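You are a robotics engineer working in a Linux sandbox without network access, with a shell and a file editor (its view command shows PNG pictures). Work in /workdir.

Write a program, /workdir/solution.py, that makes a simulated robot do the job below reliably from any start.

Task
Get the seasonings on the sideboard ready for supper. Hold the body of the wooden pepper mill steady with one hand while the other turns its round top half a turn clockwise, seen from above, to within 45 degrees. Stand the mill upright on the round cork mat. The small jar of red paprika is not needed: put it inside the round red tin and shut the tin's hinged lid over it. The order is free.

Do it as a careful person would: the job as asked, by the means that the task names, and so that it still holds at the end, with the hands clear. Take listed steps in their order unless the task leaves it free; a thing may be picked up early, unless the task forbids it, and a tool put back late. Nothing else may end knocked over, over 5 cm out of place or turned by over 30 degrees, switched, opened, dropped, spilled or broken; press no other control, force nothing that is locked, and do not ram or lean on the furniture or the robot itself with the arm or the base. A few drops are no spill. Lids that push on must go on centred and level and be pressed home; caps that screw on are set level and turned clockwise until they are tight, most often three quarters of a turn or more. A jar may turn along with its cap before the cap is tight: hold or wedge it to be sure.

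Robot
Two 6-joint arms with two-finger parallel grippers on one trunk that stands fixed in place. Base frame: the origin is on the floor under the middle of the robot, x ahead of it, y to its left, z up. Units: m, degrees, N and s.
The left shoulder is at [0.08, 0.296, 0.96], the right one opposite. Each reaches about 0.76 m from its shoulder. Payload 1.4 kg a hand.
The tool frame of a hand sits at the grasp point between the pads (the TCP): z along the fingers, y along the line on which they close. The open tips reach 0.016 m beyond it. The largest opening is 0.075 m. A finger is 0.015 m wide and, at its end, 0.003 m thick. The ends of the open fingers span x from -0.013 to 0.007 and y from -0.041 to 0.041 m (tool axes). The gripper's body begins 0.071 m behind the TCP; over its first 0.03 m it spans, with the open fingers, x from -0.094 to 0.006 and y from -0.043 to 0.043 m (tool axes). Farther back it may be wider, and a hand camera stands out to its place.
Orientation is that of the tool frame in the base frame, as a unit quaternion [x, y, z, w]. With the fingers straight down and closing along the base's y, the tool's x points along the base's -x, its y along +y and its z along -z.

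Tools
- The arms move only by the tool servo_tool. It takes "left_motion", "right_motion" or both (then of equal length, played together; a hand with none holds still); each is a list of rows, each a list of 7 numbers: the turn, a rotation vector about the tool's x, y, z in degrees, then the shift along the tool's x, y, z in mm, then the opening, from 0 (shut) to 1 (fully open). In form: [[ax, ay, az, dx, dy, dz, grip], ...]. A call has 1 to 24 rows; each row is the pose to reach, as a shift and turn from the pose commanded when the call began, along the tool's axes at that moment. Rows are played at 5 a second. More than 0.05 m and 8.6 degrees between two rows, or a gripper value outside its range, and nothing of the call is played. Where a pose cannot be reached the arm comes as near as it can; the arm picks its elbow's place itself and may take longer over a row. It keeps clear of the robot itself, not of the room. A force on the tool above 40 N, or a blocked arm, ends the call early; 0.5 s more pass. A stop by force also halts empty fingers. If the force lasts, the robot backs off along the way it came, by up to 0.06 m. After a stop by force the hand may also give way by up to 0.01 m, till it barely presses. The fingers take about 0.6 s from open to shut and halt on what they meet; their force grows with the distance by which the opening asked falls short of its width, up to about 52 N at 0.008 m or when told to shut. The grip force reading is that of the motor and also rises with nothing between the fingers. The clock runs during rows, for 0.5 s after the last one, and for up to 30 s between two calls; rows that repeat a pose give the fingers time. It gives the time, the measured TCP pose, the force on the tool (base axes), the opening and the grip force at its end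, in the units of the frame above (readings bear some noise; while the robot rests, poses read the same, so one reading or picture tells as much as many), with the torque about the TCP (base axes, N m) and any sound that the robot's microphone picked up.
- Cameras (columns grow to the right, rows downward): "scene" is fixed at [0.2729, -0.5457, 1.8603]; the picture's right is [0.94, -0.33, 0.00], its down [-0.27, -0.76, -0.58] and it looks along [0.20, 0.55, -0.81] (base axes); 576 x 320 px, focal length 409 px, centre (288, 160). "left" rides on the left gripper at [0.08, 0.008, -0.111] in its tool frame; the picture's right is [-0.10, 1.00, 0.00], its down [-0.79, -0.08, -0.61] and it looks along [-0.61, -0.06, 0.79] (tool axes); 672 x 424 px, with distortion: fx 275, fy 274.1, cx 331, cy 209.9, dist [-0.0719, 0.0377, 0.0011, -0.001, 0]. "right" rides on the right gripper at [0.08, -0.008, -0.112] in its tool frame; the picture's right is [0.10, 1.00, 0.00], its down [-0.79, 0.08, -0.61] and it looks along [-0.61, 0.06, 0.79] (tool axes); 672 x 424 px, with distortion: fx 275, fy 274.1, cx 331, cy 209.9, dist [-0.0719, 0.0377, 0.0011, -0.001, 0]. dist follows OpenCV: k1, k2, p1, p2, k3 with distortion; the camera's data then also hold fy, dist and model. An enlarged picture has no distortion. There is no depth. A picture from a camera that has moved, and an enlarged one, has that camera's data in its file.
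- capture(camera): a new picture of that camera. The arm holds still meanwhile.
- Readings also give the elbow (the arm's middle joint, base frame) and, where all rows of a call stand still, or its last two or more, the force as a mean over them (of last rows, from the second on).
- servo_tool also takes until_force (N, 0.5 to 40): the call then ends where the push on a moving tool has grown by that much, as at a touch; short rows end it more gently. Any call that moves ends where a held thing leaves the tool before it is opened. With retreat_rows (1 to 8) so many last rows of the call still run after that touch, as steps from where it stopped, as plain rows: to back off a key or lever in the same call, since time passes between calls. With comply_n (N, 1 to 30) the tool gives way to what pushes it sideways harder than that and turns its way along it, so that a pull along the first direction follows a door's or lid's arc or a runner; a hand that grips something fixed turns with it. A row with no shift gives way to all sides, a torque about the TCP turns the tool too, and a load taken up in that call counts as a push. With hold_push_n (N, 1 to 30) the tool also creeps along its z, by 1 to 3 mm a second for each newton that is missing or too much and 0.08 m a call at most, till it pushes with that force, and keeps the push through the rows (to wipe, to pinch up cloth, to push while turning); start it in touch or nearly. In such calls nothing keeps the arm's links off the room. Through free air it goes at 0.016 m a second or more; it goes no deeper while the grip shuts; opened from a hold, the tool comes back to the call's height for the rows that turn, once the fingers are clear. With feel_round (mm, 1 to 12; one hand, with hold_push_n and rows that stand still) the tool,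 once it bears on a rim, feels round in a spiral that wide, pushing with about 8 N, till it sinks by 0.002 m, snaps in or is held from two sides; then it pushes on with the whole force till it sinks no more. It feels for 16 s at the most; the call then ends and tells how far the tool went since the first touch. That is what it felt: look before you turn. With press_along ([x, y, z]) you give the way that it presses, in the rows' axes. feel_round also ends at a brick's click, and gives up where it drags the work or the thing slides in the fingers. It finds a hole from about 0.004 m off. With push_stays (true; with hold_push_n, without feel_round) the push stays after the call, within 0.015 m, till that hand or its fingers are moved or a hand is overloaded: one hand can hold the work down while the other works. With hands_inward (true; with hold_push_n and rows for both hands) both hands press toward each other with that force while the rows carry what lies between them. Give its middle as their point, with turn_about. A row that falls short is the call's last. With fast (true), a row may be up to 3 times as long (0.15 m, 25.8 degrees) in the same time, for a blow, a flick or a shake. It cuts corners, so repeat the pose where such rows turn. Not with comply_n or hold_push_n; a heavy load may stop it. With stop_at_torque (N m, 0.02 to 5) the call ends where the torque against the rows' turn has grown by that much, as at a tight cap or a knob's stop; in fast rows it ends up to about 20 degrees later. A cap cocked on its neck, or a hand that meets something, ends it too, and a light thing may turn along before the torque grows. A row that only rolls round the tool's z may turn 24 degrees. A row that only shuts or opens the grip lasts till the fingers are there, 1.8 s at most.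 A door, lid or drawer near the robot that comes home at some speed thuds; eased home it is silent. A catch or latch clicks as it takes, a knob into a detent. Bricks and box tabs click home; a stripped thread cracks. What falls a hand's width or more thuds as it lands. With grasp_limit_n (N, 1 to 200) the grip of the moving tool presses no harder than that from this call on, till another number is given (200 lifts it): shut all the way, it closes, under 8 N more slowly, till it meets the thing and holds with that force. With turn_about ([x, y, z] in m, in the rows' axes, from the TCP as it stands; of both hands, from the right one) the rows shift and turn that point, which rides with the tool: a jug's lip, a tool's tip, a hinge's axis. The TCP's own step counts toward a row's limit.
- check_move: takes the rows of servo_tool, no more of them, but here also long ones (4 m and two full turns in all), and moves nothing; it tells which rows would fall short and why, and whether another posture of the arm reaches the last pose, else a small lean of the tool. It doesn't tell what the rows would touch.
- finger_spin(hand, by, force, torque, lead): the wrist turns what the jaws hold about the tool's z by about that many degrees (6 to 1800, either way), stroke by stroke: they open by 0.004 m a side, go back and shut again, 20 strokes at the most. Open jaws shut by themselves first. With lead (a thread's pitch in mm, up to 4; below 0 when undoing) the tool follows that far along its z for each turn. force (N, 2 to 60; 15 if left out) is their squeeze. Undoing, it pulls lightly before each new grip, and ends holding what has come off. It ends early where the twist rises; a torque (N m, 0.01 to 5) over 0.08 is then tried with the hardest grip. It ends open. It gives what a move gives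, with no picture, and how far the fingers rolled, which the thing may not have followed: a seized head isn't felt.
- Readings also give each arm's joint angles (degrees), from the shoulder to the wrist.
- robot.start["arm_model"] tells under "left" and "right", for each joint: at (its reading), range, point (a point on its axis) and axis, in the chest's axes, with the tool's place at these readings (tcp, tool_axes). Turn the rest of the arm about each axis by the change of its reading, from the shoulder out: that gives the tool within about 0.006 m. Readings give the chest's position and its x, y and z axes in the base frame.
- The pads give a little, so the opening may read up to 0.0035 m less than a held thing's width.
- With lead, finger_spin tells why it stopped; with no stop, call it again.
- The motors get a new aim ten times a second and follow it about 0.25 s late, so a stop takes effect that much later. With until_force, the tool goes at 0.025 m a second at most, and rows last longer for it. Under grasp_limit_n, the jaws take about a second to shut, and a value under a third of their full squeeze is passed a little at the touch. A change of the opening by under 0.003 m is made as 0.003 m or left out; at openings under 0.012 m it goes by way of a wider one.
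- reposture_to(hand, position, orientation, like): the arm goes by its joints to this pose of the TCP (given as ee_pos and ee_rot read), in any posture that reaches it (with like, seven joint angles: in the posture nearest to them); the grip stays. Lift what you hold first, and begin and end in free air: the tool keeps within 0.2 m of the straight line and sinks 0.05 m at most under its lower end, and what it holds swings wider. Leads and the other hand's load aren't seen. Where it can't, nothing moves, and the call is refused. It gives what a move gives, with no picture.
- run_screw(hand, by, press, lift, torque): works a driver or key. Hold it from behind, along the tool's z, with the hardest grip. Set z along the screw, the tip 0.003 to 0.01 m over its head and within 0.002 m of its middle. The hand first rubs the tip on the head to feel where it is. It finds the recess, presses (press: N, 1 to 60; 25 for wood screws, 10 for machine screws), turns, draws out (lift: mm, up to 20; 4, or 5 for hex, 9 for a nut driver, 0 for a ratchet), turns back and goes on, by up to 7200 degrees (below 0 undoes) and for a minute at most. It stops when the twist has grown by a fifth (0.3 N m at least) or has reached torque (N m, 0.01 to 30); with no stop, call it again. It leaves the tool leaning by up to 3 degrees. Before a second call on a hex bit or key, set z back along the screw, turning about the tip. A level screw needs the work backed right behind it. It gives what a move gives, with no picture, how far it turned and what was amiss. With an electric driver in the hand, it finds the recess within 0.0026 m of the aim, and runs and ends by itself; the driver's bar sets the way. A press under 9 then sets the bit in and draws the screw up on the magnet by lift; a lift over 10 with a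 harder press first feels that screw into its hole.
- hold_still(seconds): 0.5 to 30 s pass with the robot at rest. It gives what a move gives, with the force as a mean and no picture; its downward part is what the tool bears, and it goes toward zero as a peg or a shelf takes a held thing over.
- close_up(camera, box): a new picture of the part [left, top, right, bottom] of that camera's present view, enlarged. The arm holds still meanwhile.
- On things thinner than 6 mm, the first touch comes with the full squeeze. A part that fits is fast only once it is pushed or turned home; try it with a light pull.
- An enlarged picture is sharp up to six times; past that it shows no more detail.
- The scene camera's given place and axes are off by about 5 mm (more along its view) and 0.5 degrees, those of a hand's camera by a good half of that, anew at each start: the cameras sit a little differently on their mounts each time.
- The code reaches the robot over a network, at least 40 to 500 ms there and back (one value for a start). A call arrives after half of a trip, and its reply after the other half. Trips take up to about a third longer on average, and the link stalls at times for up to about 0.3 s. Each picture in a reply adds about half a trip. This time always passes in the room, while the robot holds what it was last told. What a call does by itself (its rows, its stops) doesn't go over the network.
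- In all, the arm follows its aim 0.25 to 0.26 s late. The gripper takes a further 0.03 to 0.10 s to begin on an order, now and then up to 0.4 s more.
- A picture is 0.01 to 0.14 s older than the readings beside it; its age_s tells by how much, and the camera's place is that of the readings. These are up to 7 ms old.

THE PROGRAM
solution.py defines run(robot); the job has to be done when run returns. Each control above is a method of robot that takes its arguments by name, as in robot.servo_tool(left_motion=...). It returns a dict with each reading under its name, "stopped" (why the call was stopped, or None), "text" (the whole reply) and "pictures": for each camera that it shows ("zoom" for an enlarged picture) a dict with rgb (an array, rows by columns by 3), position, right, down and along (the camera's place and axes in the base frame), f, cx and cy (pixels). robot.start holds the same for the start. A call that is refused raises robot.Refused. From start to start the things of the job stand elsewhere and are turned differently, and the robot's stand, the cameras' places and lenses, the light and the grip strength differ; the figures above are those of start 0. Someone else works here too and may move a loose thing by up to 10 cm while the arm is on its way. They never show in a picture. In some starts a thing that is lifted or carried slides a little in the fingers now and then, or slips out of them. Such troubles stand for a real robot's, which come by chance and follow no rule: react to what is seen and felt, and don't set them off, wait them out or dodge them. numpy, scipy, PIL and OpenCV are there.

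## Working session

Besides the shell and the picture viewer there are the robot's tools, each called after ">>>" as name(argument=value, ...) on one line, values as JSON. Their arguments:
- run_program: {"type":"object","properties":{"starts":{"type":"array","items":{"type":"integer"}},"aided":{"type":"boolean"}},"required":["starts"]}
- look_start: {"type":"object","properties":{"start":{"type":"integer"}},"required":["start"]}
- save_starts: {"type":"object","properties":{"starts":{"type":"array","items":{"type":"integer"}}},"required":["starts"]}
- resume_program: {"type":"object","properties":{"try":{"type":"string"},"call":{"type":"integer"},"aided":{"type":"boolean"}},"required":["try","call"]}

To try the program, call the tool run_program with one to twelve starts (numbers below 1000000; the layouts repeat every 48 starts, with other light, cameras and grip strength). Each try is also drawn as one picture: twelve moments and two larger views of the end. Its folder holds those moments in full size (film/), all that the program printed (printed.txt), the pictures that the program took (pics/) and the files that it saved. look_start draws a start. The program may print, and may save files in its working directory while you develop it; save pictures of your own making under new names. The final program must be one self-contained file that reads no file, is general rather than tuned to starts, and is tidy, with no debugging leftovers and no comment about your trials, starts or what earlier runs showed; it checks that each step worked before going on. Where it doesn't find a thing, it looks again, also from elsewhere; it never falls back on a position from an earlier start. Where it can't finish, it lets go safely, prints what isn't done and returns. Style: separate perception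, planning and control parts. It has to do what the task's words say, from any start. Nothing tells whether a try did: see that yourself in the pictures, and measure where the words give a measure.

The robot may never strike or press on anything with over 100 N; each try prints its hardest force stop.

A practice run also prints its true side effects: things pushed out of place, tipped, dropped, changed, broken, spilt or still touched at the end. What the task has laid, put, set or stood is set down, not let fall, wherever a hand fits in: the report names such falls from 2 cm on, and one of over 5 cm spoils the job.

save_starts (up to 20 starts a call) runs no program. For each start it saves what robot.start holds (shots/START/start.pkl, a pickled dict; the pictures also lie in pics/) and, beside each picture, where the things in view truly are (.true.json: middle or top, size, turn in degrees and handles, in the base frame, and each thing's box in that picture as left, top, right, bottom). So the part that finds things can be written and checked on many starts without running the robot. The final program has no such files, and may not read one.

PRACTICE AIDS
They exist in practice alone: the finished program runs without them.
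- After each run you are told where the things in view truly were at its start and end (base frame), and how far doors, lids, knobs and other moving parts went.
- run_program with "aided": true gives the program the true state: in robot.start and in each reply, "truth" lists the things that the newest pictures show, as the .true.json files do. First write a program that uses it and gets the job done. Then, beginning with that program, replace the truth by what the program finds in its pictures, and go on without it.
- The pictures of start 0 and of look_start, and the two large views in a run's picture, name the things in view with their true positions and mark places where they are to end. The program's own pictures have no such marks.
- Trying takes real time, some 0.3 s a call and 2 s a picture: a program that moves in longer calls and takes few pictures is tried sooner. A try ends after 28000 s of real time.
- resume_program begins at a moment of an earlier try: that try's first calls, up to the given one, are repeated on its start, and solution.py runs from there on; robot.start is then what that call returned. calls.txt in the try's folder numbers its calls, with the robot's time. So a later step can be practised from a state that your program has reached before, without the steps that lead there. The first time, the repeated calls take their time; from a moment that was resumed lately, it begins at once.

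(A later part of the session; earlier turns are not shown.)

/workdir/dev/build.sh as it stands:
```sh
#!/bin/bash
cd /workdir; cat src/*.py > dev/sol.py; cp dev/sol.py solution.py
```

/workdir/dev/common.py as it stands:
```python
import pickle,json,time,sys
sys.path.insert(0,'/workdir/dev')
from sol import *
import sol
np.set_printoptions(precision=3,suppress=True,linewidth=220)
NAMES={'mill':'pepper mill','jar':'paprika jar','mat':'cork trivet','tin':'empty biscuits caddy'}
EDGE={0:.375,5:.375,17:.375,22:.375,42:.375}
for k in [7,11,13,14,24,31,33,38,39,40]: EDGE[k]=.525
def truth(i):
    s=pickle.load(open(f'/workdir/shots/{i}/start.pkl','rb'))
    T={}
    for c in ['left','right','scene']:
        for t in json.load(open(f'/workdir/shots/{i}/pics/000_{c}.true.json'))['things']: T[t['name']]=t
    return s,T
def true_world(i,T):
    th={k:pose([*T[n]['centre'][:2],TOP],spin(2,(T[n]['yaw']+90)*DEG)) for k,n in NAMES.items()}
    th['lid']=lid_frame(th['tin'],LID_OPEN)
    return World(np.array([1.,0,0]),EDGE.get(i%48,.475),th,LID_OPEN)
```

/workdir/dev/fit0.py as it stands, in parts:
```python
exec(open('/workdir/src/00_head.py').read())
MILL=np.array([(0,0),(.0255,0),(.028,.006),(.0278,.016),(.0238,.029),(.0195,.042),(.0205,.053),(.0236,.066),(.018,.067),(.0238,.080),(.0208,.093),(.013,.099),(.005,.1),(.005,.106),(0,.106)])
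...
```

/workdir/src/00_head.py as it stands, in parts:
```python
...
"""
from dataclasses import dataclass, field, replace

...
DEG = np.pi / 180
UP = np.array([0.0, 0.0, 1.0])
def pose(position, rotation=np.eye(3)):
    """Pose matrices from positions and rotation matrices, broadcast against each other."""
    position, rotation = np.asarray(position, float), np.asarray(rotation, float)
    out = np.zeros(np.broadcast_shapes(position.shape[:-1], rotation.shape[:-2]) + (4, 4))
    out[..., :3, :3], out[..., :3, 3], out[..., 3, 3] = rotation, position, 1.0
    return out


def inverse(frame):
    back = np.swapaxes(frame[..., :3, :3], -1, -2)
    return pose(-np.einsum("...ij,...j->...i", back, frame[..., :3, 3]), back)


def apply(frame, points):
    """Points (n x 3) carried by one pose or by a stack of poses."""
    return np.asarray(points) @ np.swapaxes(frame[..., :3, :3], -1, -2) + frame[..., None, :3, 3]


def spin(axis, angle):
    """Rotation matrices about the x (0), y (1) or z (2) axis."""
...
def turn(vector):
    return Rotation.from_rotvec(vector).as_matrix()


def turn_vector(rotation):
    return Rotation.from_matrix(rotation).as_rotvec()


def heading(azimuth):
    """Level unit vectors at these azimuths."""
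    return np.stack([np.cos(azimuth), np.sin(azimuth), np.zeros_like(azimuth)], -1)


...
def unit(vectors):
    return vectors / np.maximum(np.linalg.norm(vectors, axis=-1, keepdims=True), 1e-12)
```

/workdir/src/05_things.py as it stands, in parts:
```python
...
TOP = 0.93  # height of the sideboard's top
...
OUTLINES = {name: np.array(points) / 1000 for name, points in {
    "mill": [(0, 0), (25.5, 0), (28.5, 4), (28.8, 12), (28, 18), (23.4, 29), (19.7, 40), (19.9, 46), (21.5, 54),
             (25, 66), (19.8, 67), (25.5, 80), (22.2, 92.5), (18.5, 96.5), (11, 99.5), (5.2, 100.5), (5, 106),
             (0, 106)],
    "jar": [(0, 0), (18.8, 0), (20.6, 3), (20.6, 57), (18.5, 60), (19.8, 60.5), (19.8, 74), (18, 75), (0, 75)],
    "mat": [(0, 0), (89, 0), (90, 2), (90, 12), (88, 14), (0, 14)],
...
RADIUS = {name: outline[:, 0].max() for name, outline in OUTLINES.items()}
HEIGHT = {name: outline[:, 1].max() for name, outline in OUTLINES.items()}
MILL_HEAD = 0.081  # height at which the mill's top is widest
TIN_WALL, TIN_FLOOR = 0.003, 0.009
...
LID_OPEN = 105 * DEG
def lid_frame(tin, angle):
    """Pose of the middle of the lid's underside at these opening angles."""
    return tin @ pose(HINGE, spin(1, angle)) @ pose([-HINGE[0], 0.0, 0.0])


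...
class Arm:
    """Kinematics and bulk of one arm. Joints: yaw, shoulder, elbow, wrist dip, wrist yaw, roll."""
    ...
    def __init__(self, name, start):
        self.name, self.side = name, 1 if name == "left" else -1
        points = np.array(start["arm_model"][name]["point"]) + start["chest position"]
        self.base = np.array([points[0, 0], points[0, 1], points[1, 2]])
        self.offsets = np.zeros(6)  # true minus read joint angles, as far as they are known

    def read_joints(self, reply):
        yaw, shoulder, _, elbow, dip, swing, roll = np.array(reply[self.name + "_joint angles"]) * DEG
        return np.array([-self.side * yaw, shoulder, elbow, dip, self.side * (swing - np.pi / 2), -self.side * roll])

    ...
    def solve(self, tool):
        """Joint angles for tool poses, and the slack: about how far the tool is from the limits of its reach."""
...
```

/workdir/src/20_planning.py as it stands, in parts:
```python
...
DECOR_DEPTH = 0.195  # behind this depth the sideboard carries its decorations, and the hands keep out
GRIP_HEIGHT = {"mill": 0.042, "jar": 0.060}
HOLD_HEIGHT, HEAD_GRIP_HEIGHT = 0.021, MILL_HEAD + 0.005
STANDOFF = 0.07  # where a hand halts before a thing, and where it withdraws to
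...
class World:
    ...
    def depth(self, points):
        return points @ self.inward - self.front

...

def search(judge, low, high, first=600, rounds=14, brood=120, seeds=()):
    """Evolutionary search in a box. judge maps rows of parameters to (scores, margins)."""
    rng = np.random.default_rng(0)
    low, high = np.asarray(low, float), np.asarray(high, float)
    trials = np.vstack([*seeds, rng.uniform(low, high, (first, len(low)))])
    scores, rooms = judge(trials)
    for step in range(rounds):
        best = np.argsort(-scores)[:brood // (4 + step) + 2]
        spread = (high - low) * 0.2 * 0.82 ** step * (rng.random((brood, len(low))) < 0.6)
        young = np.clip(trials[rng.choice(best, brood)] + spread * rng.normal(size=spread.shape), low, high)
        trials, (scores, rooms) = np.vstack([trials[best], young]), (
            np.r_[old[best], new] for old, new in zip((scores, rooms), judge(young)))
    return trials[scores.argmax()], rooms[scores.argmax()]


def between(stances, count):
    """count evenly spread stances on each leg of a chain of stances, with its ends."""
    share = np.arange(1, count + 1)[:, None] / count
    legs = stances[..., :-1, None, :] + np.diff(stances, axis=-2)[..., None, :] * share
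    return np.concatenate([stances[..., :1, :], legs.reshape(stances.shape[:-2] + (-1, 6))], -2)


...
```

View /workdir/dev/v.png

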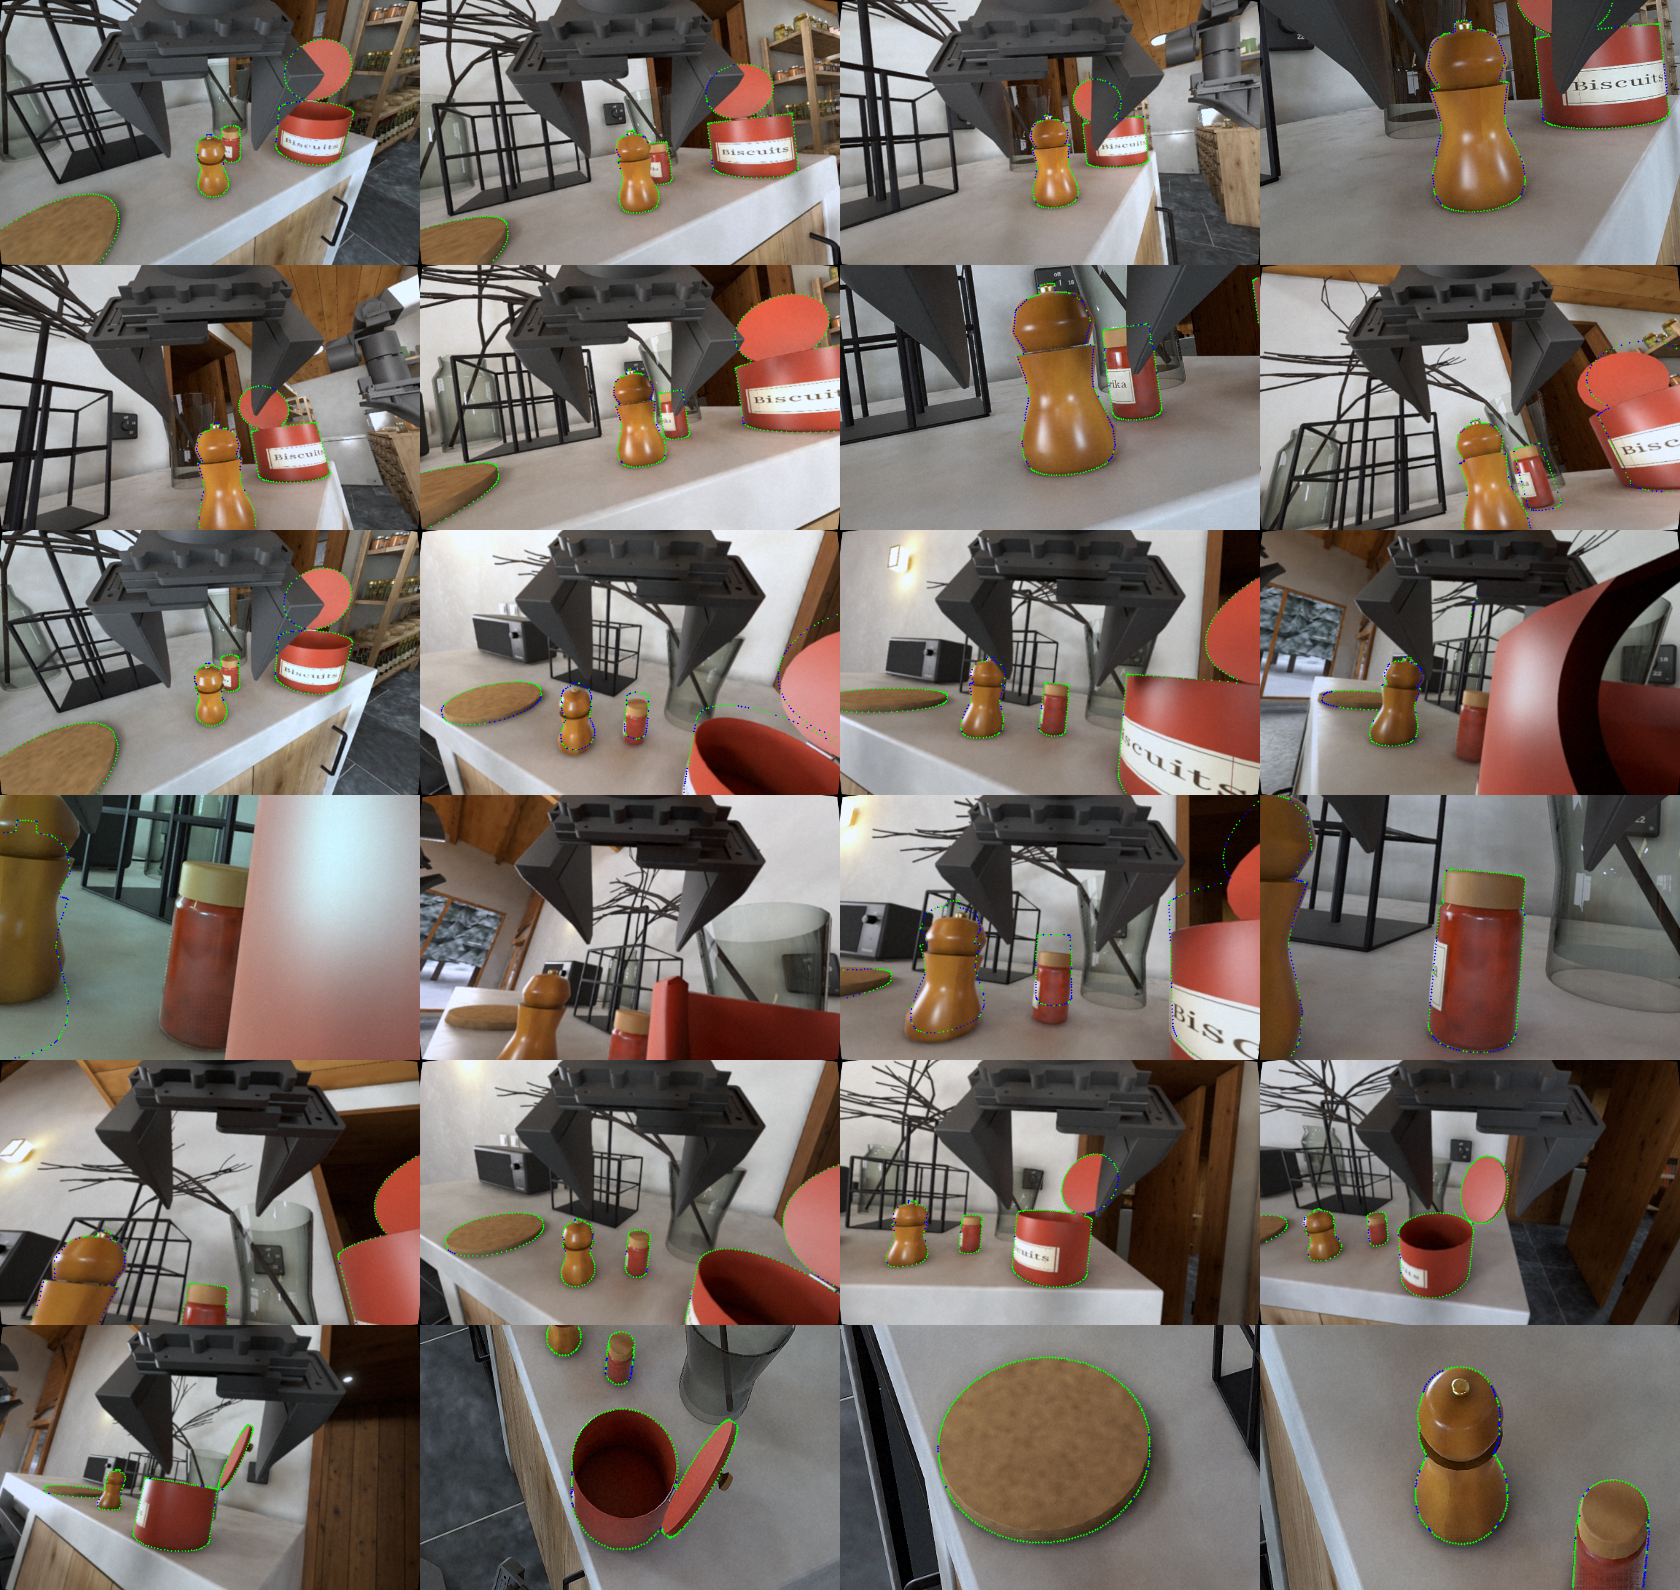

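```bash
cd /workdir; cat > src/10_perception.py <<'E'
# ======================================================================================
# Perception
# ======================================================================================

RED, WOOD, WARM = range(3)
FOUND, SEEN = 0.55, 0.45  # share of its outline that shows a thing at a new place, and at its known place


def ramp(values, low, high):
    return np.clip((values - low) / (high - low), 0, 1)


def sample(image, pixels):
    """Interpolated values of an image at pixel positions; zero outside."""
    flat = pixels.reshape(-1, 2).astype(np.float32)
    grid = np.pad(flat, ((0, 512 - len(flat) % 512), (0, 0))).reshape(-1, 512, 2)
    values = cv2.remap(image, grid, None, cv2.INTER_LINEAR).reshape((-1,) + image.shape[2:])
    return values[:len(flat)].reshape(pixels.shape[:-1] + image.shape[2:])


class Picture:
    """An undistorted, white-balanced picture with maps of how red and how wood-coloured each pixel is."""

    def __init__(self, camera, data):
        self.camera = camera
        self.focal = np.array([data["f"], data.get("fy", data["f"])])
        self.centre = np.array([data["cx"], data["cy"]]) - 0.5
        axes = Rotation.from_matrix(np.c_[data["right"], data["down"], data["along"]])
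        self.given = pose(data["position"], axes.as_matrix())
        rgb = data["rgb"].astype(np.float32)
        if "dist" in data:
            lens = np.array([[self.focal[0], 0, self.centre[0]], [0, self.focal[1], self.centre[1]], [0, 0, 1]])
            rgb = cv2.undistort(rgb, lens, np.asarray(data["dist"]))
        self.size = np.array(rgb.shape[1::-1])
        patches = cv2.resize(rgb, None, fx=0.25, fy=0.25, interpolation=cv2.INTER_AREA).reshape(-1, 3) + 1
        patches = patches[patches.mean(1) >= np.percentile(patches.mean(1), 40)]
        tint = 1 - patches.min(1) / patches.max(1) + (patches.max(1) > 250)
        white = np.median(patches[tint <= np.percentile(tint, 60)], 0)
        self.rgb = rgb * (white.mean() / white)
        hue, saturation, value = cv2.split(cv2.cvtColor(cv2.GaussianBlur(self.rgb, (0, 0), 0.7), cv2.COLOR_RGB2HSV))
        hue, lit = (hue + 180) % 360 - 180, ramp(value, 8, 25)
        red = lit * ramp(saturation, 0.25, 0.45) * ramp(hue, -25, -12) * ramp(hue, 19, 12)
        wood = lit * ramp(saturation, 0.2, 0.38) * ramp(hue, 12, 19) * ramp(hue, 62, 50)
        self.colours = np.dstack([red, wood, np.minimum(red + wood, 1)]).astype(np.float32)

    def project(self, camera, points):
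        """Pixel positions of points for a pose of the camera; points behind it land far outside."""
        local = apply(inverse(camera), points)
        return np.clip(local[..., :2] / np.maximum(local[..., 2:], 1e-3) * self.focal + self.centre, -3e3, 3e3)

    def inside(self, pixels, border):
        return np.all((pixels > border) & (pixels < self.size - 1 - border), -1)

    def stencil(self, camera, bodies):
        """A mask of the pixels covered by convex bodies, each given by points."""
        mask = np.zeros(self.size[::-1], np.uint8)
        for points in bodies:
            if apply(inverse(camera), points)[:, 2].max() > 0.01:
                corners = np.round(self.project(camera, points) * 8).astype(np.int32)
                cv2.fillConvexPoly(mask, cv2.convexHull(corners), 1, shift=3)
        return mask


class Shape:
    """A round thing's surface, sampled so that its contour from any side comes quickly."""

    def __init__(self, name):
        self.name, outline = name, OUTLINES[name]
        self.step = 0.0015 if RADIUS[name] < 0.05 else 0.003
        runs = np.diff(outline, axis=0)
        normals = unit(np.c_[runs[:, 1], -runs[:, 0]])
        walls, rims = [], []
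        for k, (corner, run, normal) in enumerate(zip(outline, runs, normals)):
            count = max(1, round(np.linalg.norm(run) / self.step))
            if abs(normal[0]) > 1e-3:
                walls += [[*(corner + run * (i + 0.5) / count), *normal] for i in range(count)]
            if k and runs[k - 1, 0] * run[1] > runs[k - 1, 1] * run[0]:
                angles = np.arange(0, 2 * np.pi, self.step / corner[0])
                rims += [[*corner, angle, *normals[k - 1], *normal] for angle in angles]
        self.walls, self.rims = np.array(walls).T, np.array(rims).T
        ring = heading(np.arange(32) * np.pi / 16)
        rings = [radius * ring + height * UP for radius, height in outline]
        self.slices = np.array([np.r_[lower, upper] for lower, upper in zip(rings, rings[1:])])

    def contour(self, picture, camera, frame, spacing=4):
        """Points of the contour some pixels apart, its outward normals in the picture, and the colours inside it."""
        eye = apply(inverse(frame), camera[None, :3, 3])[0]
        range_, facing = max(np.hypot(*eye[:2]), 1e-6), np.arctan2(eye[1], eye[0])
        radius, height, out, up = self.walls
        cosine = (radius + up / out * (height - eye[2])) / range_
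        radius, height, out, up, cosine = (np.tile(row[abs(cosine) < 1], 2)[:, None]
                                           for row in (radius, height, out, up, cosine))
        sides = heading(facing + np.arccos(cosine[:, 0]) * np.repeat([1, -1], len(cosine) // 2))
        radii, heights, angle, out0, up0, out1, up1 = self.rims
        across, above = range_ * np.cos(angle - facing) - radii, eye[2] - heights
        keep = (across * out0 + above * up0 > 0) != (across * out1 + above * up1 > 0)
        round_ = heading(angle[keep])
        points = np.r_[radius * sides + height * UP, radii[keep, None] * round_ + heights[keep, None] * UP]
        outward = np.r_[out * sides + up * UP, (out0 + out1)[keep, None] * round_ + (up0 + up1)[keep, None] * UP]
        normals = np.cross(np.r_[out * UP - up * sides, np.cross(UP, round_)], points - eye)
        normals *= np.sign((normals * outward).sum(1))[:, None]
        stride = max(1.0, spacing * np.linalg.norm(eye) / picture.focal[0] / self.step)
        pick = np.arange(0, len(points), stride).astype(int)
        points, normals = points[pick], unit((normals[pick] @ frame[:3, :3].T @ camera[:3, :3])[:, :2])
        colours = np.full(len(points), WOOD if self.name in ("mill", "mat") else RED)
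        if self.name == "jar":
            colours[points[:, 2] > JAR_CAP] = WOOD
        return apply(frame, points), normals, colours


SHAPES = {name: Shape(name) for name in OUTLINES}
BALL = unit(np.array([(x, y, z) for x in (-1, 0, 1) for y in (-1, 0, 1) for z in (-1, 0, 1) if x or y or z], float))


def colour_at(maps, pixels, colours):
    return np.choose(colours, np.moveaxis(sample(maps, pixels), -1, 0))


def contrast(maps, pixels, normals, colours, reach):
    """How much more of its own colour lies just inside each point of a contour than just outside."""
    return colour_at(maps, pixels - reach * normals, colours) - colour_at(maps, pixels + reach * normals, colours)


def find_edges(picture, pixels, normals, colours, reach):
    """The likeliest edge within reach along each normal: its place, and how clear it is from 0 to 1."""
    steps = np.arange(-reach - 3, reach + 3.1, 0.5)
    lines = pixels[:, None] + steps[:, None] * normals[:, None]
    rgb = sum(sample(picture.rgb, lines + side * normals[:, None, ::-1] * [1, -1]) for side in (-1, 0, 1)) / 3
    own = colour_at(picture.colours, lines, colours[:, None])
    change = rgb[:, 8:-4] - rgb[:, 4:-8]
    grey = change.mean(-1, keepdims=True)
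    slope = np.sqrt(((change - grey) ** 2 + 0.07 * grey ** 2).sum(-1)) / (rgb.mean((1, 2))[:, None] + 30)
    merit = slope * (0.1 + own[:, :-12]) * (1.4 - own[:, 12:]) * np.exp(-0.5 * (steps[6:-6] / reach) ** 2)
    rows, best = np.arange(len(pixels))[:, None], merit.argmax(1)
    for _ in range(4):
        best = np.clip(best, 1, slope.shape[1] - 2)
        before, peak, after = slope[rows, best[:, None] + [-1, 0, 1]].T
        offset = steps[6:-6][best] + 0.5 * np.clip((before - after) / np.minimum(2 * (before - 2 * peak + after), -1e-9),
                                                   -1, 1)
        best = best + np.argmax([before, peak, after], 0) - 1
    return pixels + offset[:, None] * normals, np.minimum(merit.max(1) / 0.08, 1)


def nudge(steps):
    return pose(steps[..., :3], turn(steps[..., 3:].reshape(-1, 3)).reshape(steps.shape[:-1] + (3, 3)))


def spreads(shift, angle):
    """Six standard deviations from millimetres and degrees."""
    return np.r_[np.broadcast_to(shift, 3) / 1000, np.broadcast_to(angle, 3) * DEG]


@dataclass
class Fit:
    """The outcome of matching the belief to one picture."""

    mean: np.ndarray
    covariance: np.ndarray
    support: dict  # thing: share of its visible contour that the picture bears out
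    visible: dict  # thing: share of its contour that is in view

    def shows(self, name, level=SEEN):
        return self.visible.get(name, 0) > (0.45 if level > SEEN else 0.25) and self.support[name] > level


class Belief:
    """Where the things, the cameras and the hands truly are: a Kalman filter fed with contours.

    An arm is off by its joints' offsets, which last, and by a sway, which changes as it moves.
    """

    PARTS = ["scene", *(f"{side} {part}" for side in ("left", "right") for part in ("joints", "mount", "sway")),
             *OUTLINES]
    SWAY = spreads(1.5, 0.35)
    STANDING, HELD = spreads([8, 8, 0.3], [0, 0, 10]), spreads([4, 0.7, 4], [0.7, 5, 0.7])

    def __init__(self, arms):
        self.arms = arms
        self.slot = {part: slice(6 * k, 6 * k + 6) for k, part in enumerate(self.PARTS)}
        self.mean, self.covariance = np.zeros(6 * len(self.PARTS)), np.zeros((6 * len(self.PARTS),) * 2)
        self.anchors = {}  # thing: (the hand that holds it or a fixed pose, its pose seen from there)
        self.joints, self.tools, self.openings = {}, {}, {}  # each arm's latest readings
        self.reset("scene", spreads([5, 5, 10], 0.6))
        for side in arms:
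            self.reset(side + " joints", np.array([1.2, 1.2, 1.5, 3, 3, 3]) * DEG)
            self.reset(side + " mount", spreads(2.5, 0.35))
            self.reset(side + " sway", self.SWAY)
        self.set_lid(LID_OPEN, 2 * DEG)

    def copy(self):
        other = copy.copy(self)
        other.mean, other.covariance, other.anchors = self.mean.copy(), self.covariance.copy(), dict(self.anchors)
        return other

    def adopt(self, other):
        self.mean, self.covariance, self.anchors = other.mean, other.covariance, other.anchors
        for side, arm in self.arms.items():
            arm.offsets = self.mean[self.slot[side + " joints"]].copy()

    def reset(self, part, deviations, keep=0.0):
        """Forgets what is known of a part, all of it or all but a share."""
        slot = self.slot[part]
        self.mean[slot] *= keep
        self.covariance[slot, :] *= keep
        self.covariance[:, slot] *= keep
        self.covariance[slot, slot] += np.diag((1 - keep ** 2) * deviations ** 2)

    def loosen(self, part, deviations):
        self.covariance[self.slot[part], self.slot[part]] += np.diag(deviations ** 2)

    def note(self, reply):
        """Takes in the arms' readings."""
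        for side, arm in self.arms.items():
            joints = arm.read_joints(reply)
            moved = np.linalg.norm(joints - self.joints.get(side, joints))
            self.reset(side + " sway", self.SWAY, keep=np.exp(-moved / 0.5))
            self.loosen(side + " joints", np.full(6, 0.15 * DEG * np.sqrt(moved)))
            self.joints[side], self.openings[side] = joints, reply[side + "_width"]
            self.tools[side] = pose(reply[side + "_ee_pos"], Rotation.from_quat(reply[side + "_ee_rot"]).as_matrix())

    def set_lid(self, angle, deviation):
        self.reset("lid", np.r_[deviation, np.zeros(5)])
        self.mean[self.slot["lid"].start] = angle

    def set_standing(self, name, frame):
        self.anchors[name] = pose(frame[:3, 3]), pose(np.zeros(3), frame[:3, :3])
        self.reset(name, self.STANDING)

    def set_held(self, name, side):
        """The jaws have shut on a thing, which centres it between them."""
        grip = inverse(self.tool(side)) @ self.frames()[name]
        grip[1, 3] -= (grip[:3, 3] + GRIP_HEIGHT[name] * grip[:3, 2])[1]
        self.anchors[name] = side, grip
        self.reset(name, self.HELD)

    def holder(self, name):
        parent = self.anchors.get(name, (None,))[0]
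        return parent if isinstance(parent, str) else None

    @property
    def lid_angle(self):
        return self.mean[self.slot["lid"].start]

    def error(self, side, joints, state=None):
        """The motion that takes a hand from where it is read at these joint angles to where it is."""
        state, arm = self.mean if state is None else state, self.arms[side]
        return (arm.tool(joints + state[..., self.slot[side + " joints"]]) @ nudge(state[..., self.slot[side + " sway"]])
                @ inverse(arm.tool(joints)))

    def tool(self, side, state=None):
        return self.error(side, self.joints[side], state) @ self.tools[side]

    def bulk(self, side):
        arm = self.arms[side]
        return arm.groups(self.joints[side] + arm.offsets, self.openings[side])

    def camera(self, picture, state=None):
        state, side = self.mean if state is None else state, picture.camera
        if side == "scene":
            return picture.given @ nudge(state[..., self.slot["scene"]])
        return self.error(side, self.joints[side], state) @ picture.given @ nudge(state[..., self.slot[side + " mount"]])

    def frames(self, state=None):
        state = self.mean if state is None else state
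        frames = {name: (self.tool(parent, state) if isinstance(parent, str) else parent)
                  @ nudge(state[..., self.slot[name]]) @ local for name, (parent, local) in self.anchors.items()}
        if "tin" in frames:
            frames["lid"] = lid_frame(frames["tin"], state[..., self.slot["lid"].start])
        return frames


class Matcher:
    """Matches a belief to one picture."""

    def __init__(self, picture, belief, edge):
        self.picture = picture
        camera = belief.camera(picture)
        self.screens = []  # what hides things: (distance from the camera, mask)
        for side in belief.arms:
            groups = belief.bulk(side)[:Arm.CAMERA_GROUP] if side == picture.camera else belief.bulk(side)
            swell = 0.002 if side == picture.camera else 0.008
            for centres, radii in groups:
                points = (centres[:, None] + (radii[:, None, None] + swell) * BALL).reshape(-1, 3)
                self.screens.append((np.linalg.norm(centres - camera[:3, 3], axis=1).min() - 0.03,
                                     picture.stencil(camera, [points])))
        if edge is not None and camera[2, 3] < TOP + 0.003:
            line = edge.points(np.linspace(-0.7, 0.7, 57))
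            line = line[apply(inverse(camera), line)[:, 2] > 0.005]
            self.screens.append((0.0, picture.stencil(camera, [np.r_[line + 0.003 * UP, line - 0.03 * UP]] * len(line[:1]))))

    def screen(self, distance):
        mask = np.zeros(self.picture.size[::-1], np.uint8)
        for near, cover in self.screens:
            if near < distance:
                mask |= cover
        return mask

    def contours(self, belief, state, names, border):
        """Per thing, the part of its contour that is in view (points, normals, colours) and that part's share."""
        picture, camera, frames = self.picture, belief.camera(self.picture, state), belief.frames(state)
        distance = {name: np.linalg.norm(frame[:3, 3] + HEIGHT[name] / 2 * frame[:3, 2] - camera[:3, 3])
                    for name, frame in frames.items()}
        covered, parts, shares = np.zeros(picture.size[::-1], np.uint8), {}, {}
        for name in sorted(frames, key=lambda each: distance[each] + (each == "mat")):
            own = picture.stencil(camera, apply(frames[name], SHAPES[name].slices))
            if name in names:
                points, normals, colours = SHAPES[name].contour(picture, camera, frames[name])
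                pixels = picture.project(camera, points)
                outer = sample(own, pixels + 2.5 * normals) == 0
                hidden = covered | self.screen(distance[name])
                keep = outer & picture.inside(pixels, border) & (apply(inverse(camera), points)[:, 2] > 0.02) & (
                    sample(hidden, pixels + 2 * normals) + sample(hidden, pixels - 2 * normals) == 0)
                if keep.sum() >= 6:
                    parts[name], shares[name] = (points[keep], normals[keep], colours[keep]), keep.sum() / outer.sum()
            covered |= own
        return parts, shares

    def flow(self, belief, state, parts, root):
        """The contour points' pixels, and how they move with each column of the covariance's root."""
        states = state + np.r_[np.zeros((1, len(state))), 1e-3 * root.T]
        cameras, frames = belief.camera(self.picture, states), belief.frames(states)
        pixels = np.concatenate([self.picture.project(inverse(frames[name]) @ cameras,
                                                      apply(inverse(frames[name][0]), points))
                                 for name, (points, _, _) in parts.items()], 1)
        return pixels[0], np.moveaxis(pixels[1:] - pixels[0], 0, -1) / 1e-3

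    def align(self, belief, names, root):
        """A rough match by colours alone, for when the belief is many pixels off."""
        parts, _ = self.contours(belief, belief.mean, names, -30)
        if not parts:
            return np.zeros(root.shape[1])
        pixels, flow = self.flow(belief, belief.mean, parts, root)
        normals, colours = (np.concatenate(column) for column in list(zip(*parts.values()))[1:])
        weights = np.concatenate([np.full(len(points), len(points) ** -0.5) for points, _, _ in parts.values()])
        _, sizes, axes = np.linalg.svd(flow.reshape(-1, root.shape[1]) / np.sqrt(len(pixels)), full_matrices=False)
        axes = axes[:8][sizes[:8] > 1.0]
        if sizes[0] < 2.5:
            return np.zeros(root.shape[1])
        flow, reach = flow @ axes.T, np.clip(sizes[0] / 4, 3, 6)
        maps = cv2.GaussianBlur(self.picture.colours, (0, 0), reach / 2)

        def judge(rows):
            moved = pixels + np.einsum("pak,nk->npa", flow, rows)
            match = contrast(maps, moved, normals, colours, reach) * self.picture.inside(moved, reach + 2)
            score = match @ weights / weights.sum() - 0.008 * (rows ** 2).sum(1)
            return score, score

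        seeds = np.random.default_rng(0).normal(0, 1.3, (int(min(8 * sizes[0] ** 2, 3000)), len(axes)))
        bound = np.full(len(axes), 3.5)
        return search(judge, -bound, bound, first=1, rounds=16, brood=100, seeds=[seeds, 0 * bound])[0] @ axes

    def fit(self, belief, names):
        """The belief's update by the contours of these things."""
        names = {*names, "lid"} if "tin" in names else set(names)
        values, vectors = np.linalg.eigh(belief.covariance)
        root = (vectors * np.sqrt(np.maximum(values, 0)))[:, values > 1e-13]
        steps = self.align(belief, names, root)
        for reach in (8, 5, 3, 2, 2):
            state = belief.mean + root @ steps
            parts, shares = self.contours(belief, state, names, reach + 4)
            if not parts:
                return Fit(belief.mean, belief.covariance, {}, {})
            points, normals, colours = (np.concatenate(column) for column in zip(*parts.values()))
            pixels, flow = self.flow(belief, state, parts, root)
            edges, clear = find_edges(self.picture, pixels, normals, colours, reach)
            slopes = np.einsum("pak,pa->pk", flow, normals)
            gaps = ((edges - pixels) * normals).sum(1) + slopes @ steps
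            scale = self.picture.focal[0] / np.linalg.norm(points - belief.camera(self.picture, state)[:3, 3], axis=1)
            noise = np.hypot(0.6, 0.0005 * scale)
            for _ in range(4):
                misses = (gaps - slopes @ steps) / np.maximum(noise, reach / 3)
                weights = clear / (1 + misses ** 2) ** 2 / (2 * noise) ** 2
                information = slopes.T @ (weights[:, None] * slopes) + np.eye(len(steps))
                steps = np.linalg.solve(information, slopes.T @ (weights * gaps))
        borne = clear * (abs(gaps - slopes @ steps) < 1.3 * noise)
        owners = np.repeat(list(parts), [len(part[0]) for part in parts.values()])
        support = {name: borne[owners == name].mean() for name in parts}
        return Fit(belief.mean + root @ steps, root @ np.linalg.solve(information, root.T), support, shares)

    def places(self, belief, name, others, edge):
        """The likeliest poses of a thing standing on the sideboard, judged by the colours that others leave over."""
        picture, camera, frames = self.picture, belief.camera(self.picture), belief.frames()
        taken = picture.stencil(camera, [body for other in frames if other in others or other == "lid" and "tin" in others
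                                         for body in apply(frames[other], SHAPES[other].slices)])
        free = picture.colours * (1 - cv2.dilate(taken, np.ones((3, 3), np.uint8)))[..., None]
        blurred = {reach: cv2.GaussianBlur(free, (0, 0), reach / 2) for reach in (2, 4, 8)}
        grid = np.stack(np.meshgrid(*[np.arange(-5.5, 6) * 0.005] * 2, [0.0]), -1).reshape(-1, 3)

        def scores(part, frame):
            scale = picture.focal[0] / np.linalg.norm(frame[:3, 3] - camera[:3, 3])
            reach = min(blurred, key=lambda each: abs(each - 0.005 * scale))
            points, normals, colours = SHAPES[part].contour(picture, camera, frame, 0.2 * RADIUS[part] * scale)
            pixels = picture.project(camera, points + grid[:, None])
            match = contrast(blurred[reach], pixels, normals, colours, reach) * picture.inside(pixels, reach + 2)
            return match.sum(1) / max(len(points), 1)

        tiles = np.array([(x, y, TOP) for x in np.arange(0.33, 0.85, 0.06) for y in np.arange(-0.6, 0.7, 0.06)])
        pixels = picture.project(camera, tiles + HEIGHT[name] / 2 * UP)
        tiles = tiles[picture.inside(pixels, -40) & (np.linalg.norm(tiles - camera[:3, 3], axis=1) > RADIUS[name] + 0.07)]
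        if not len(tiles):
            return []
        spots = (tiles[:, None] + grid).reshape(-1, 3)
        merit = np.concatenate([scores(name, pose(tile)) for tile in tiles])
        if edge is not None:
            merit[(edge.depth(spots) < 0) | (edge.depth(spots) > 0.33)] = 0
        found = []
        while merit.max() > 0.12 and len(found) < 4:
            spot = spots[merit.argmax()]
            found.append((merit.max(), pose(spot)))
            merit[np.linalg.norm(spots - spot, axis=1) < RADIUS[name]] = 0
        if name == "tin":
            turns = spin(2, np.arange(36) * 10 * DEG)
            for k, (_, frame) in enumerate(found):
                lids = lid_frame(pose(frame[:3, 3], turns), belief.lid_angle)
                merit = scores("tin", frame) + 0.7 * np.array([scores("lid", lid) for lid in lids])
                way, shift = np.unravel_index(merit.argmax(), merit.shape)
                found[k] = merit.max() / 1.7, pose(frame[:3, 3] + grid[shift], turns[way])
        return sorted(found, key=lambda each: -each[0])


E
python - <<'E'
s=open('/workdir/src/00_head.py').read()
s=s.replace("from dataclasses import","import copy\nfrom dataclasses import")
p=open('/workdir/src/20_planning.py').read()
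a=p.index("def search("); b=p.index("def between(")
s+=p[a:b]; p=p[:a]+p[b:]
p=p.replace('GRIP_HEIGHT = {"mill": 0.042, "jar": 0.060}\n','')
open('/workdir/src/00_head.py','w').write(s); open('/workdir/src/20_planning.py','w').write(p)
t=open('/workdir/src/05_things.py').read()
t=t.replace("MILL_HEAD = 0.081",'GRIP_HEIGHT = {"mill": 0.042, "jar": 0.060}  # where they are grasped to be carried\nJAR_CAP = 0.060  # height at which the jar\'s wooden cap begins\nMILL_HEAD = 0.081')
open('/workdir/src/05_things.py','w').write(t)
E
dev/build.sh; cd dev; cat > p1.py <<'E'
from common import *
for i in map(int,sys.argv[1:]):
    s,T=truth(i); arms={n:Arm(n,s) for n in('left','right')}; w=true_world(i,T)
    b=Belief(arms); b.note(s); t0=time.time(); pic=Picture('scene',s['pictures']['scene']); m=Matcher(pic,b,None); o='%2d'%i; seen=[]
    for name in ['tin','mat','mill','jar']:
        c=m.places(b,name,seen,None); o+=' |'+name; got=False
        for sc,f in c[:2]:
            t=b.copy(); t.set_standing(name,f); fit=m.fit(t,seen+[name]); t.mean=fit.mean; t.covariance=fit.covariance
            F=t.frames()[name]; e=np.linalg.norm(F[:2,3]-w.things[name][:2,3])*1e3
            if not got:
              o+=' [%.2f s%.2f v%.1f e%d'%(sc,fit.support.get(name,0),fit.visible.get(name,0),e)+(' a%d l%.2f'%(abs(turn_vector(F[:3,:3]@w.things['tin'][:3,:3].T)[2])/DEG,fit.support.get('lid',0)) if name=='tin' else '')+']'
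            elif e>30 and sc>.2: o+=' (%.2f s%.2f)'%(sc,fit.support.get(name,0))
            if not got and fit.shows(name,FOUND): keep=t; got=True
        if got: b.adopt(keep); seen.append(name)
    print(o,flush=True)
print(time.time()-t0)
E
export OMP_NUM_THREADS=1 OPENBLAS_NUM_THREADS=1; time (python p1.py $(seq 0 2 47) > a.txt & python p1.py $(seq 1 2 47) > b.txt; wait); sort -n a.txt b.txt
```

```text
 0 |tin [0.71 s0.84 v0.9 e1 a0 l1.00] (0.21 s0.20) |mat [0.59 s0.87 v0.7 e6] |mill [0.71 s0.83 v1.0 e5] (0.35 s0.36) |jar [0.49 s0.62 v1.0 e2]
 1 |tin [0.69 s0.89 v0.9 e13 a0 l0.92] |mat [0.89 s0.96 v1.0 e6] (0.22 s0.10) |mill [0.73 s0.97 v1.0 e8] (0.44 s0.24) |jar [0.57 s0.63 v1.0 e6]
 2 |tin [0.53 s1.00 v0.8 e7 a0 l0.88] |mat [0.85 s0.90 v1.0 e7] |mill [0.58 s0.91 v1.0 e7] (0.44 s0.22) |jar [0.58 s0.65 v1.0 e5]
 3 |tin [0.70 s0.90 v1.0 e16 a0 l1.00] (0.37 s0.50) |mat [0.86 s0.95 v0.9 e15] (0.32 s0.22) |mill [0.75 s1.00 v1.0 e19] |jar [0.78 s0.83 v0.7 e17] (0.49 s0.83)
3.8889524936676025
 4 |tin [0.71 s0.90 v0.9 e2 a0 l1.00] (0.45 s0.50) |mat [0.88 s1.00 v1.0 e1] (0.26 s0.35) |mill [0.75 s0.94 v1.0 e1] (0.43 s0.53) |jar [0.69 s0.65 v1.0 e2]
4.35394549369812
 5 |tin [0.73 s0.88 v0.9 e4 a1 l0.96] (0.32 s0.88) |mat [0.86 s0.92 v1.0 e4] (0.35 s0.35) |mill [0.61 s0.95 v1.0 e0] (0.48 s0.26) |jar [0.65 s0.81 v1.0 e0]
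 6 |tin [0.63 s0.89 v1.0 e9 a0 l0.90] (0.31 s0.38) |mat [0.81 s0.87 v1.0 e17] |mill [0.60 s0.84 v1.0 e11] (0.43 s0.51) |jar [0.54 s0.84 v0.8 e9]
 7 |tin [0.54 s1.00 v0.8 e11 a1 l0.74] |mat [0.60 s1.00 v0.6 e24] (0.21 s0.19) |mill [0.76 s0.86 v1.0 e16] (0.48 s0.21) |jar [0.54 s0.74 v1.0 e14]
 8 |tin [0.70 s0.93 v0.9 e2 a1 l0.97] (0.31 s0.71) |mat [0.76 s1.00 v0.8 e6] (0.32 s0.32) |mill [0.65 s0.96 v1.0 e5] (0.43 s0.36) |jar [0.68 s0.71 v1.0 e3]
 9 |tin [0.58 s1.00 v0.8 e6 a0 l0.77] (0.23 s0.47) |mat [0.78 s0.96 v1.0 e10] |mill [0.54 s0.89 v1.0 e8] (0.51 s0.29) |jar [0.32 s0.37 v1.0 e8] [0.19 s0.26 v1.0 e571]
10 |tin [0.61 s0.90 v0.9 e14 a0 l1.00] (0.34 s0.82) |mat [0.83 s1.00 v0.8 e16] (0.31 s0.16) |mill [0.69 s0.90 v1.0 e15] |jar [0.52 s0.57 v1.0 e14]
11 |tin [0.62 s0.56 v0.9 e0 a0 l1.00] (0.26 s0.29) |mat [0.63 s0.69 v1.0 e11] |mill [0.48 s0.36 v1.0 e813] [0.46 s0.71 v1.0 e5] |jar [0.37 s0.52 v1.0 e3] [0.18 s0.23 v1.0 e555]
12 |tin [0.65 s1.00 v0.9 e20 a0 l0.87] |mat [0.88 s0.96 v1.0 e17] (0.50 s0.41) |mill [0.73 s0.89 v1.0 e17] (0.43 s0.35) |jar [0.62 s0.76 v1.0 e20]
13 |tin [0.66 s0.96 v0.6 e10 a0 l0.84] (0.31 s0.61) |mat [0.85 s0.98 v1.0 e6] (0.26 s0.23) |mill [0.68 s0.90 v0.6 e7] (0.48 s0.67) |jar [0.64 s0.77 v1.0 e7]
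14 |tin [0.58 s0.97 v0.8 e1 a0 l0.80] (0.27 s0.24) |mat [0.69 s1.00 v0.7 e5] (0.34 s0.20) |mill [0.75 s0.96 v0.8 e3] |jar [0.68 s0.81 v1.0 e3]
15 |tin [0.72 s0.67 v1.0 e23 a0 l1.00] (0.43 s0.53) |mat [0.86 s0.84 v1.0 e15] (0.24 s0.16) |mill [0.77 s0.91 v1.0 e17] |jar [0.68 s0.75 v1.0 e17] (0.44 s0.53)
16 |tin [0.58 s0.73 v0.8 e9 a0 l1.00] (0.21 s0.08) |mat [0.71 s0.88 v0.8 e12] |mill [0.43 s0.59 v1.0 e9] (0.41 s0.21) |jar [0.49 s0.76 v1.0 e12]
17 |tin [0.71 s0.96 v1.0 e30 a0 l1.00] (0.44 s0.40) |mat [0.87 s1.00 v1.0 e21] (0.21 s0.12) |mill [0.76 s0.91 v1.0 e24] |jar [0.49 s0.68 v1.0 e25] (0.23 s0.57)
18 |tin [0.61 s0.80 v0.9 e1 a0 l1.00] (0.57 s0.65) |mat [0.90 s1.00 v1.0 e2] (0.32 s0.19) |mill [0.76 s0.86 v1.0 e2] (0.53 s0.45) |jar [0.53 s0.56 v1.0 e2]
19 |tin [0.65 s1.00 v0.8 e13 a0 l0.80] |mat [0.89 s0.98 v0.9 e9] (0.27 s0.29) |mill [0.73 s0.91 v1.0 e11] (0.41 s0.33) |jar [0.75 s0.77 v1.0 e12]
20 |tin [0.52 s0.96 v0.5 e5 a1 l0.81] (0.27 s1.00) |mat [0.44 s1.00 v0.4 e4] [0.28 s0.22 v1.0 e336] |mill [0.72 s0.79 v1.0 e6] (0.41 s0.35) |jar [0.70 s0.84 v1.0 e5]
21 |tin [0.68 s0.89 v0.9 e16 a0 l0.85] |mat [0.83 s0.85 v0.9 e17] (0.33 s0.28) |mill [0.73 s0.83 v0.9 e16] (0.46 s0.30) |jar [0.59 s0.66 v1.0 e15]
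22 |tin [0.77 s0.99 v0.9 e9 a0 l0.93] (0.29 s0.87) |mat [0.87 s0.98 v1.0 e5] (0.29 s0.35) |mill [0.73 s0.93 v1.0 e5] (0.52 s0.40) |jar [0.58 s0.72 v1.0 e5]
23 |tin [0.61 s1.00 v0.7 e12 a0 l0.80] (0.29 s0.58) |mat [0.88 s0.98 v1.0 e9] (0.23 s0.18) |mill [0.74 s0.96 v1.0 e11] |jar [0.72 s0.73 v1.0 e11] (0.46 s0.29)
24 |tin [0.45 s1.00 v0.7 e6 a0 l0.72] (0.20 s1.00) |mat [0.89 s0.93 v1.0 e15] (0.23 s0.23) |mill [0.75 s0.89 v1.0 e10] |jar [0.71 s0.85 v1.0 e8]
25 |tin [0.73 s0.86 v1.0 e9 a0 l1.00] (0.29 s0.52) |mat [0.90 s0.96 v1.0 e10] (0.22 s0.18) |mill [0.78 s0.89 v1.0 e10] |jar [0.67 s0.85 v1.0 e9]
26 |tin [0.65 s0.93 v0.8 e15 a0 l0.82] (0.32 s0.63) |mat [0.78 s0.99 v1.0 e8] (0.33 s0.24) |mill [0.52 s0.87 v1.0 e9] (0.50 s0.48) |jar [0.65 s0.71 v1.0 e8]
27 |tin [0.53 s1.00 v0.6 e6 a0 l0.86] |mat [0.68 s1.00 v0.5 e14] (0.30 s0.19) |mill [0.75 s0.91 v1.0 e11] (0.44 s0.14) |jar [0.72 s0.85 v1.0 e10]
28 |tin [0.64 s1.00 v0.8 e14 a1 l0.75] (0.21 s0.42) |mat [0.87 s1.00 v0.8 e24] (0.25 s0.15) |mill [0.64 s0.88 v1.0 e19] (0.41 s0.30) |jar [0.40 s0.83 v0.7 e18]
29 |tin [0.72 s0.86 v0.9 e10 a0 l1.00] (0.44 s0.14) |mat [0.84 s0.88 v1.0 e9] |mill [0.66 s0.87 v1.0 e9] (0.36 s0.18) |jar [0.57 s0.67 v1.0 e10] (0.32 s0.28)
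30 |tin [0.66 s0.71 v1.0 e24 a0 l0.77] (0.34 s0.35) |mat [0.90 s0.90 v1.0 e32] (0.26 s0.18) |mill [0.69 s0.69 v1.0 e29] (0.44 s0.42) |jar [0.28 s0.41 v0.8 e33] [0.22 s0.53 v0.5 e53]
31 |tin [0.57 s0.88 v0.8 e8 a1 l0.77] (0.30 s0.86) |mat [0.87 s1.00 v1.0 e7] (0.24 s0.13) |mill [0.72 s0.86 v1.0 e8] (0.43 s0.28) |jar [0.68 s0.71 v1.0 e8] (0.31 s0.42)
32 |tin [0.61 s0.88 v0.6 e8 a0 l0.91] (0.34 s0.30) |mat [0.57 s1.00 v0.5 e17] (0.22 s0.15) |mill [0.75 s0.86 v1.0 e7] |jar [0.44 s0.68 v0.7 e10]
33 |tin [0.41 s0.96 v0.4 e4 a0 l0.88] [0.26 s0.58 v0.6 e47 a98 l0.27] |mat [0.68 s0.51 v0.9 e71] [0.26 s0.17 v0.8 e197] |mill [0.57 s0.67 v0.9 e70] (0.43 s0.89) |jar [0.27 s0.15 v1.0 e225] [0.26 s0.50 v0.5 e62]
34 |tin [0.69 s1.00 v0.8 e6 a0 l0.85] (0.31 s0.79) |mat [0.74 s1.00 v0.8 e6] (0.46 s0.45) |mill [0.72 s0.84 v1.0 e3] |jar [0.56 s0.64 v1.0 e4]
35 |tin [0.47 s0.64 v0.6 e21 a175 l0.29] (0.30 s0.68) |mat [0.85 s0.96 v1.0 e10] (0.22 s0.20) |mill [0.75 s0.86 v1.0 e12] (0.39 s0.33) |jar [0.55 s0.78 v1.0 e15]
36 |tin [0.75 s0.89 v0.9 e8 a1 l0.97] (0.27 s0.72) |mat [0.85 s0.88 v1.0 e8] (0.31 s0.24) |mill [0.75 s0.94 v1.0 e7] |jar [0.58 s0.62 v1.0 e7]
37 |tin [0.72 s0.87 v1.0 e15 a0 l0.97] (0.30 s0.80) |mat [0.87 s0.94 v1.0 e9] (0.30 s0.26) |mill [0.62 s0.97 v1.0 e10] (0.41 s0.35) |jar [0.51 s0.62 v0.8 e11]
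38 |tin [0.71 s0.92 v0.9 e13 a0 l1.00] (0.42 s0.57) |mat [0.89 s1.00 v1.0 e10] (0.35 s0.29) |mill [0.70 s0.89 v0.9 e11] (0.46 s0.23) |jar [0.40 s0.49 v1.0 e13] [0.26 s0.00 v0.0 e384]
39 |tin [0.71 s0.89 v0.9 e21 a0 l1.00] (0.41 s0.11) |mat [0.77 s0.87 v0.8 e17] (0.23 s0.62) |mill [0.51 s0.87 v1.0 e16] (0.50 s0.50) |jar [0.67 s0.70 v1.0 e16] (0.33 s0.43)
40 |tin [0.55 s0.70 v0.8 e6 a0 l0.97] |mat [0.84 s0.90 v1.0 e7] |mill [0.46 s0.81 v1.0 e6] (0.41 s0.26) |jar [0.39 s0.62 v1.0 e7]
41 |tin [0.72 s0.74 v0.9 e8 a0 l0.98] (0.22 s0.32) |mat [0.71 s1.00 v0.7 e8] |mill [0.68 s0.84 v1.0 e7] (0.44 s0.34) |jar [0.50 s0.58 v1.0 e8]
42 |tin [0.64 s0.93 v0.8 e7 a0 l0.83] (0.34 s0.26) |mat [0.75 s0.91 v1.0 e3] (0.23 s0.56) |mill [0.75 s0.97 v1.0 e5] |jar [0.61 s0.73 v0.9 e8]
43 |tin [0.54 s0.92 v0.8 e7 a0 l0.79] (0.37 s0.06) |mat [0.63 s1.00 v1.0 e5] (0.37 s0.21) |mill [0.63 s0.92 v1.0 e5] (0.48 s0.31) |jar [0.39 s0.59 v1.0 e4]
44 |tin [0.55 s0.84 v0.8 e5 a0 l1.00] (0.24 s0.27) |mat [0.88 s0.72 v1.0 e13] (0.22 s0.13) |mill [0.62 s0.88 v1.0 e7] (0.33 s0.14) |jar [0.61 s0.69 v1.0 e4]
45 |tin [0.74 s0.86 v0.9 e3 a0 l1.00] (0.41 s0.06) |mat [0.84 s0.93 v1.0 e1] (0.32 s0.22) |mill [0.75 s0.93 v1.0 e0] |jar [0.44 s0.57 v1.0 e3]
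46 |tin [0.66 s0.97 v0.9 e7 a0 l0.87] (0.27 s0.69) |mat [0.86 s0.95 v1.0 e4] (0.36 s0.36) |mill [0.64 s0.89 v1.0 e3] (0.49 s0.28) |jar [0.57 s0.70 v1.0 e7]
47 |tin [0.58 s1.00 v0.7 e9 a0 l0.82] (0.34 s0.79) |mat [0.88 s1.00 v0.9 e6] (0.28 s0.20) |mill [0.72 s0.91 v0.8 e8] (0.48 s0.46) |jar [0.44 s0.69 v0.8 e7]
real	1m58.371s
user	3m45.428s
sys	0m1.853s
```

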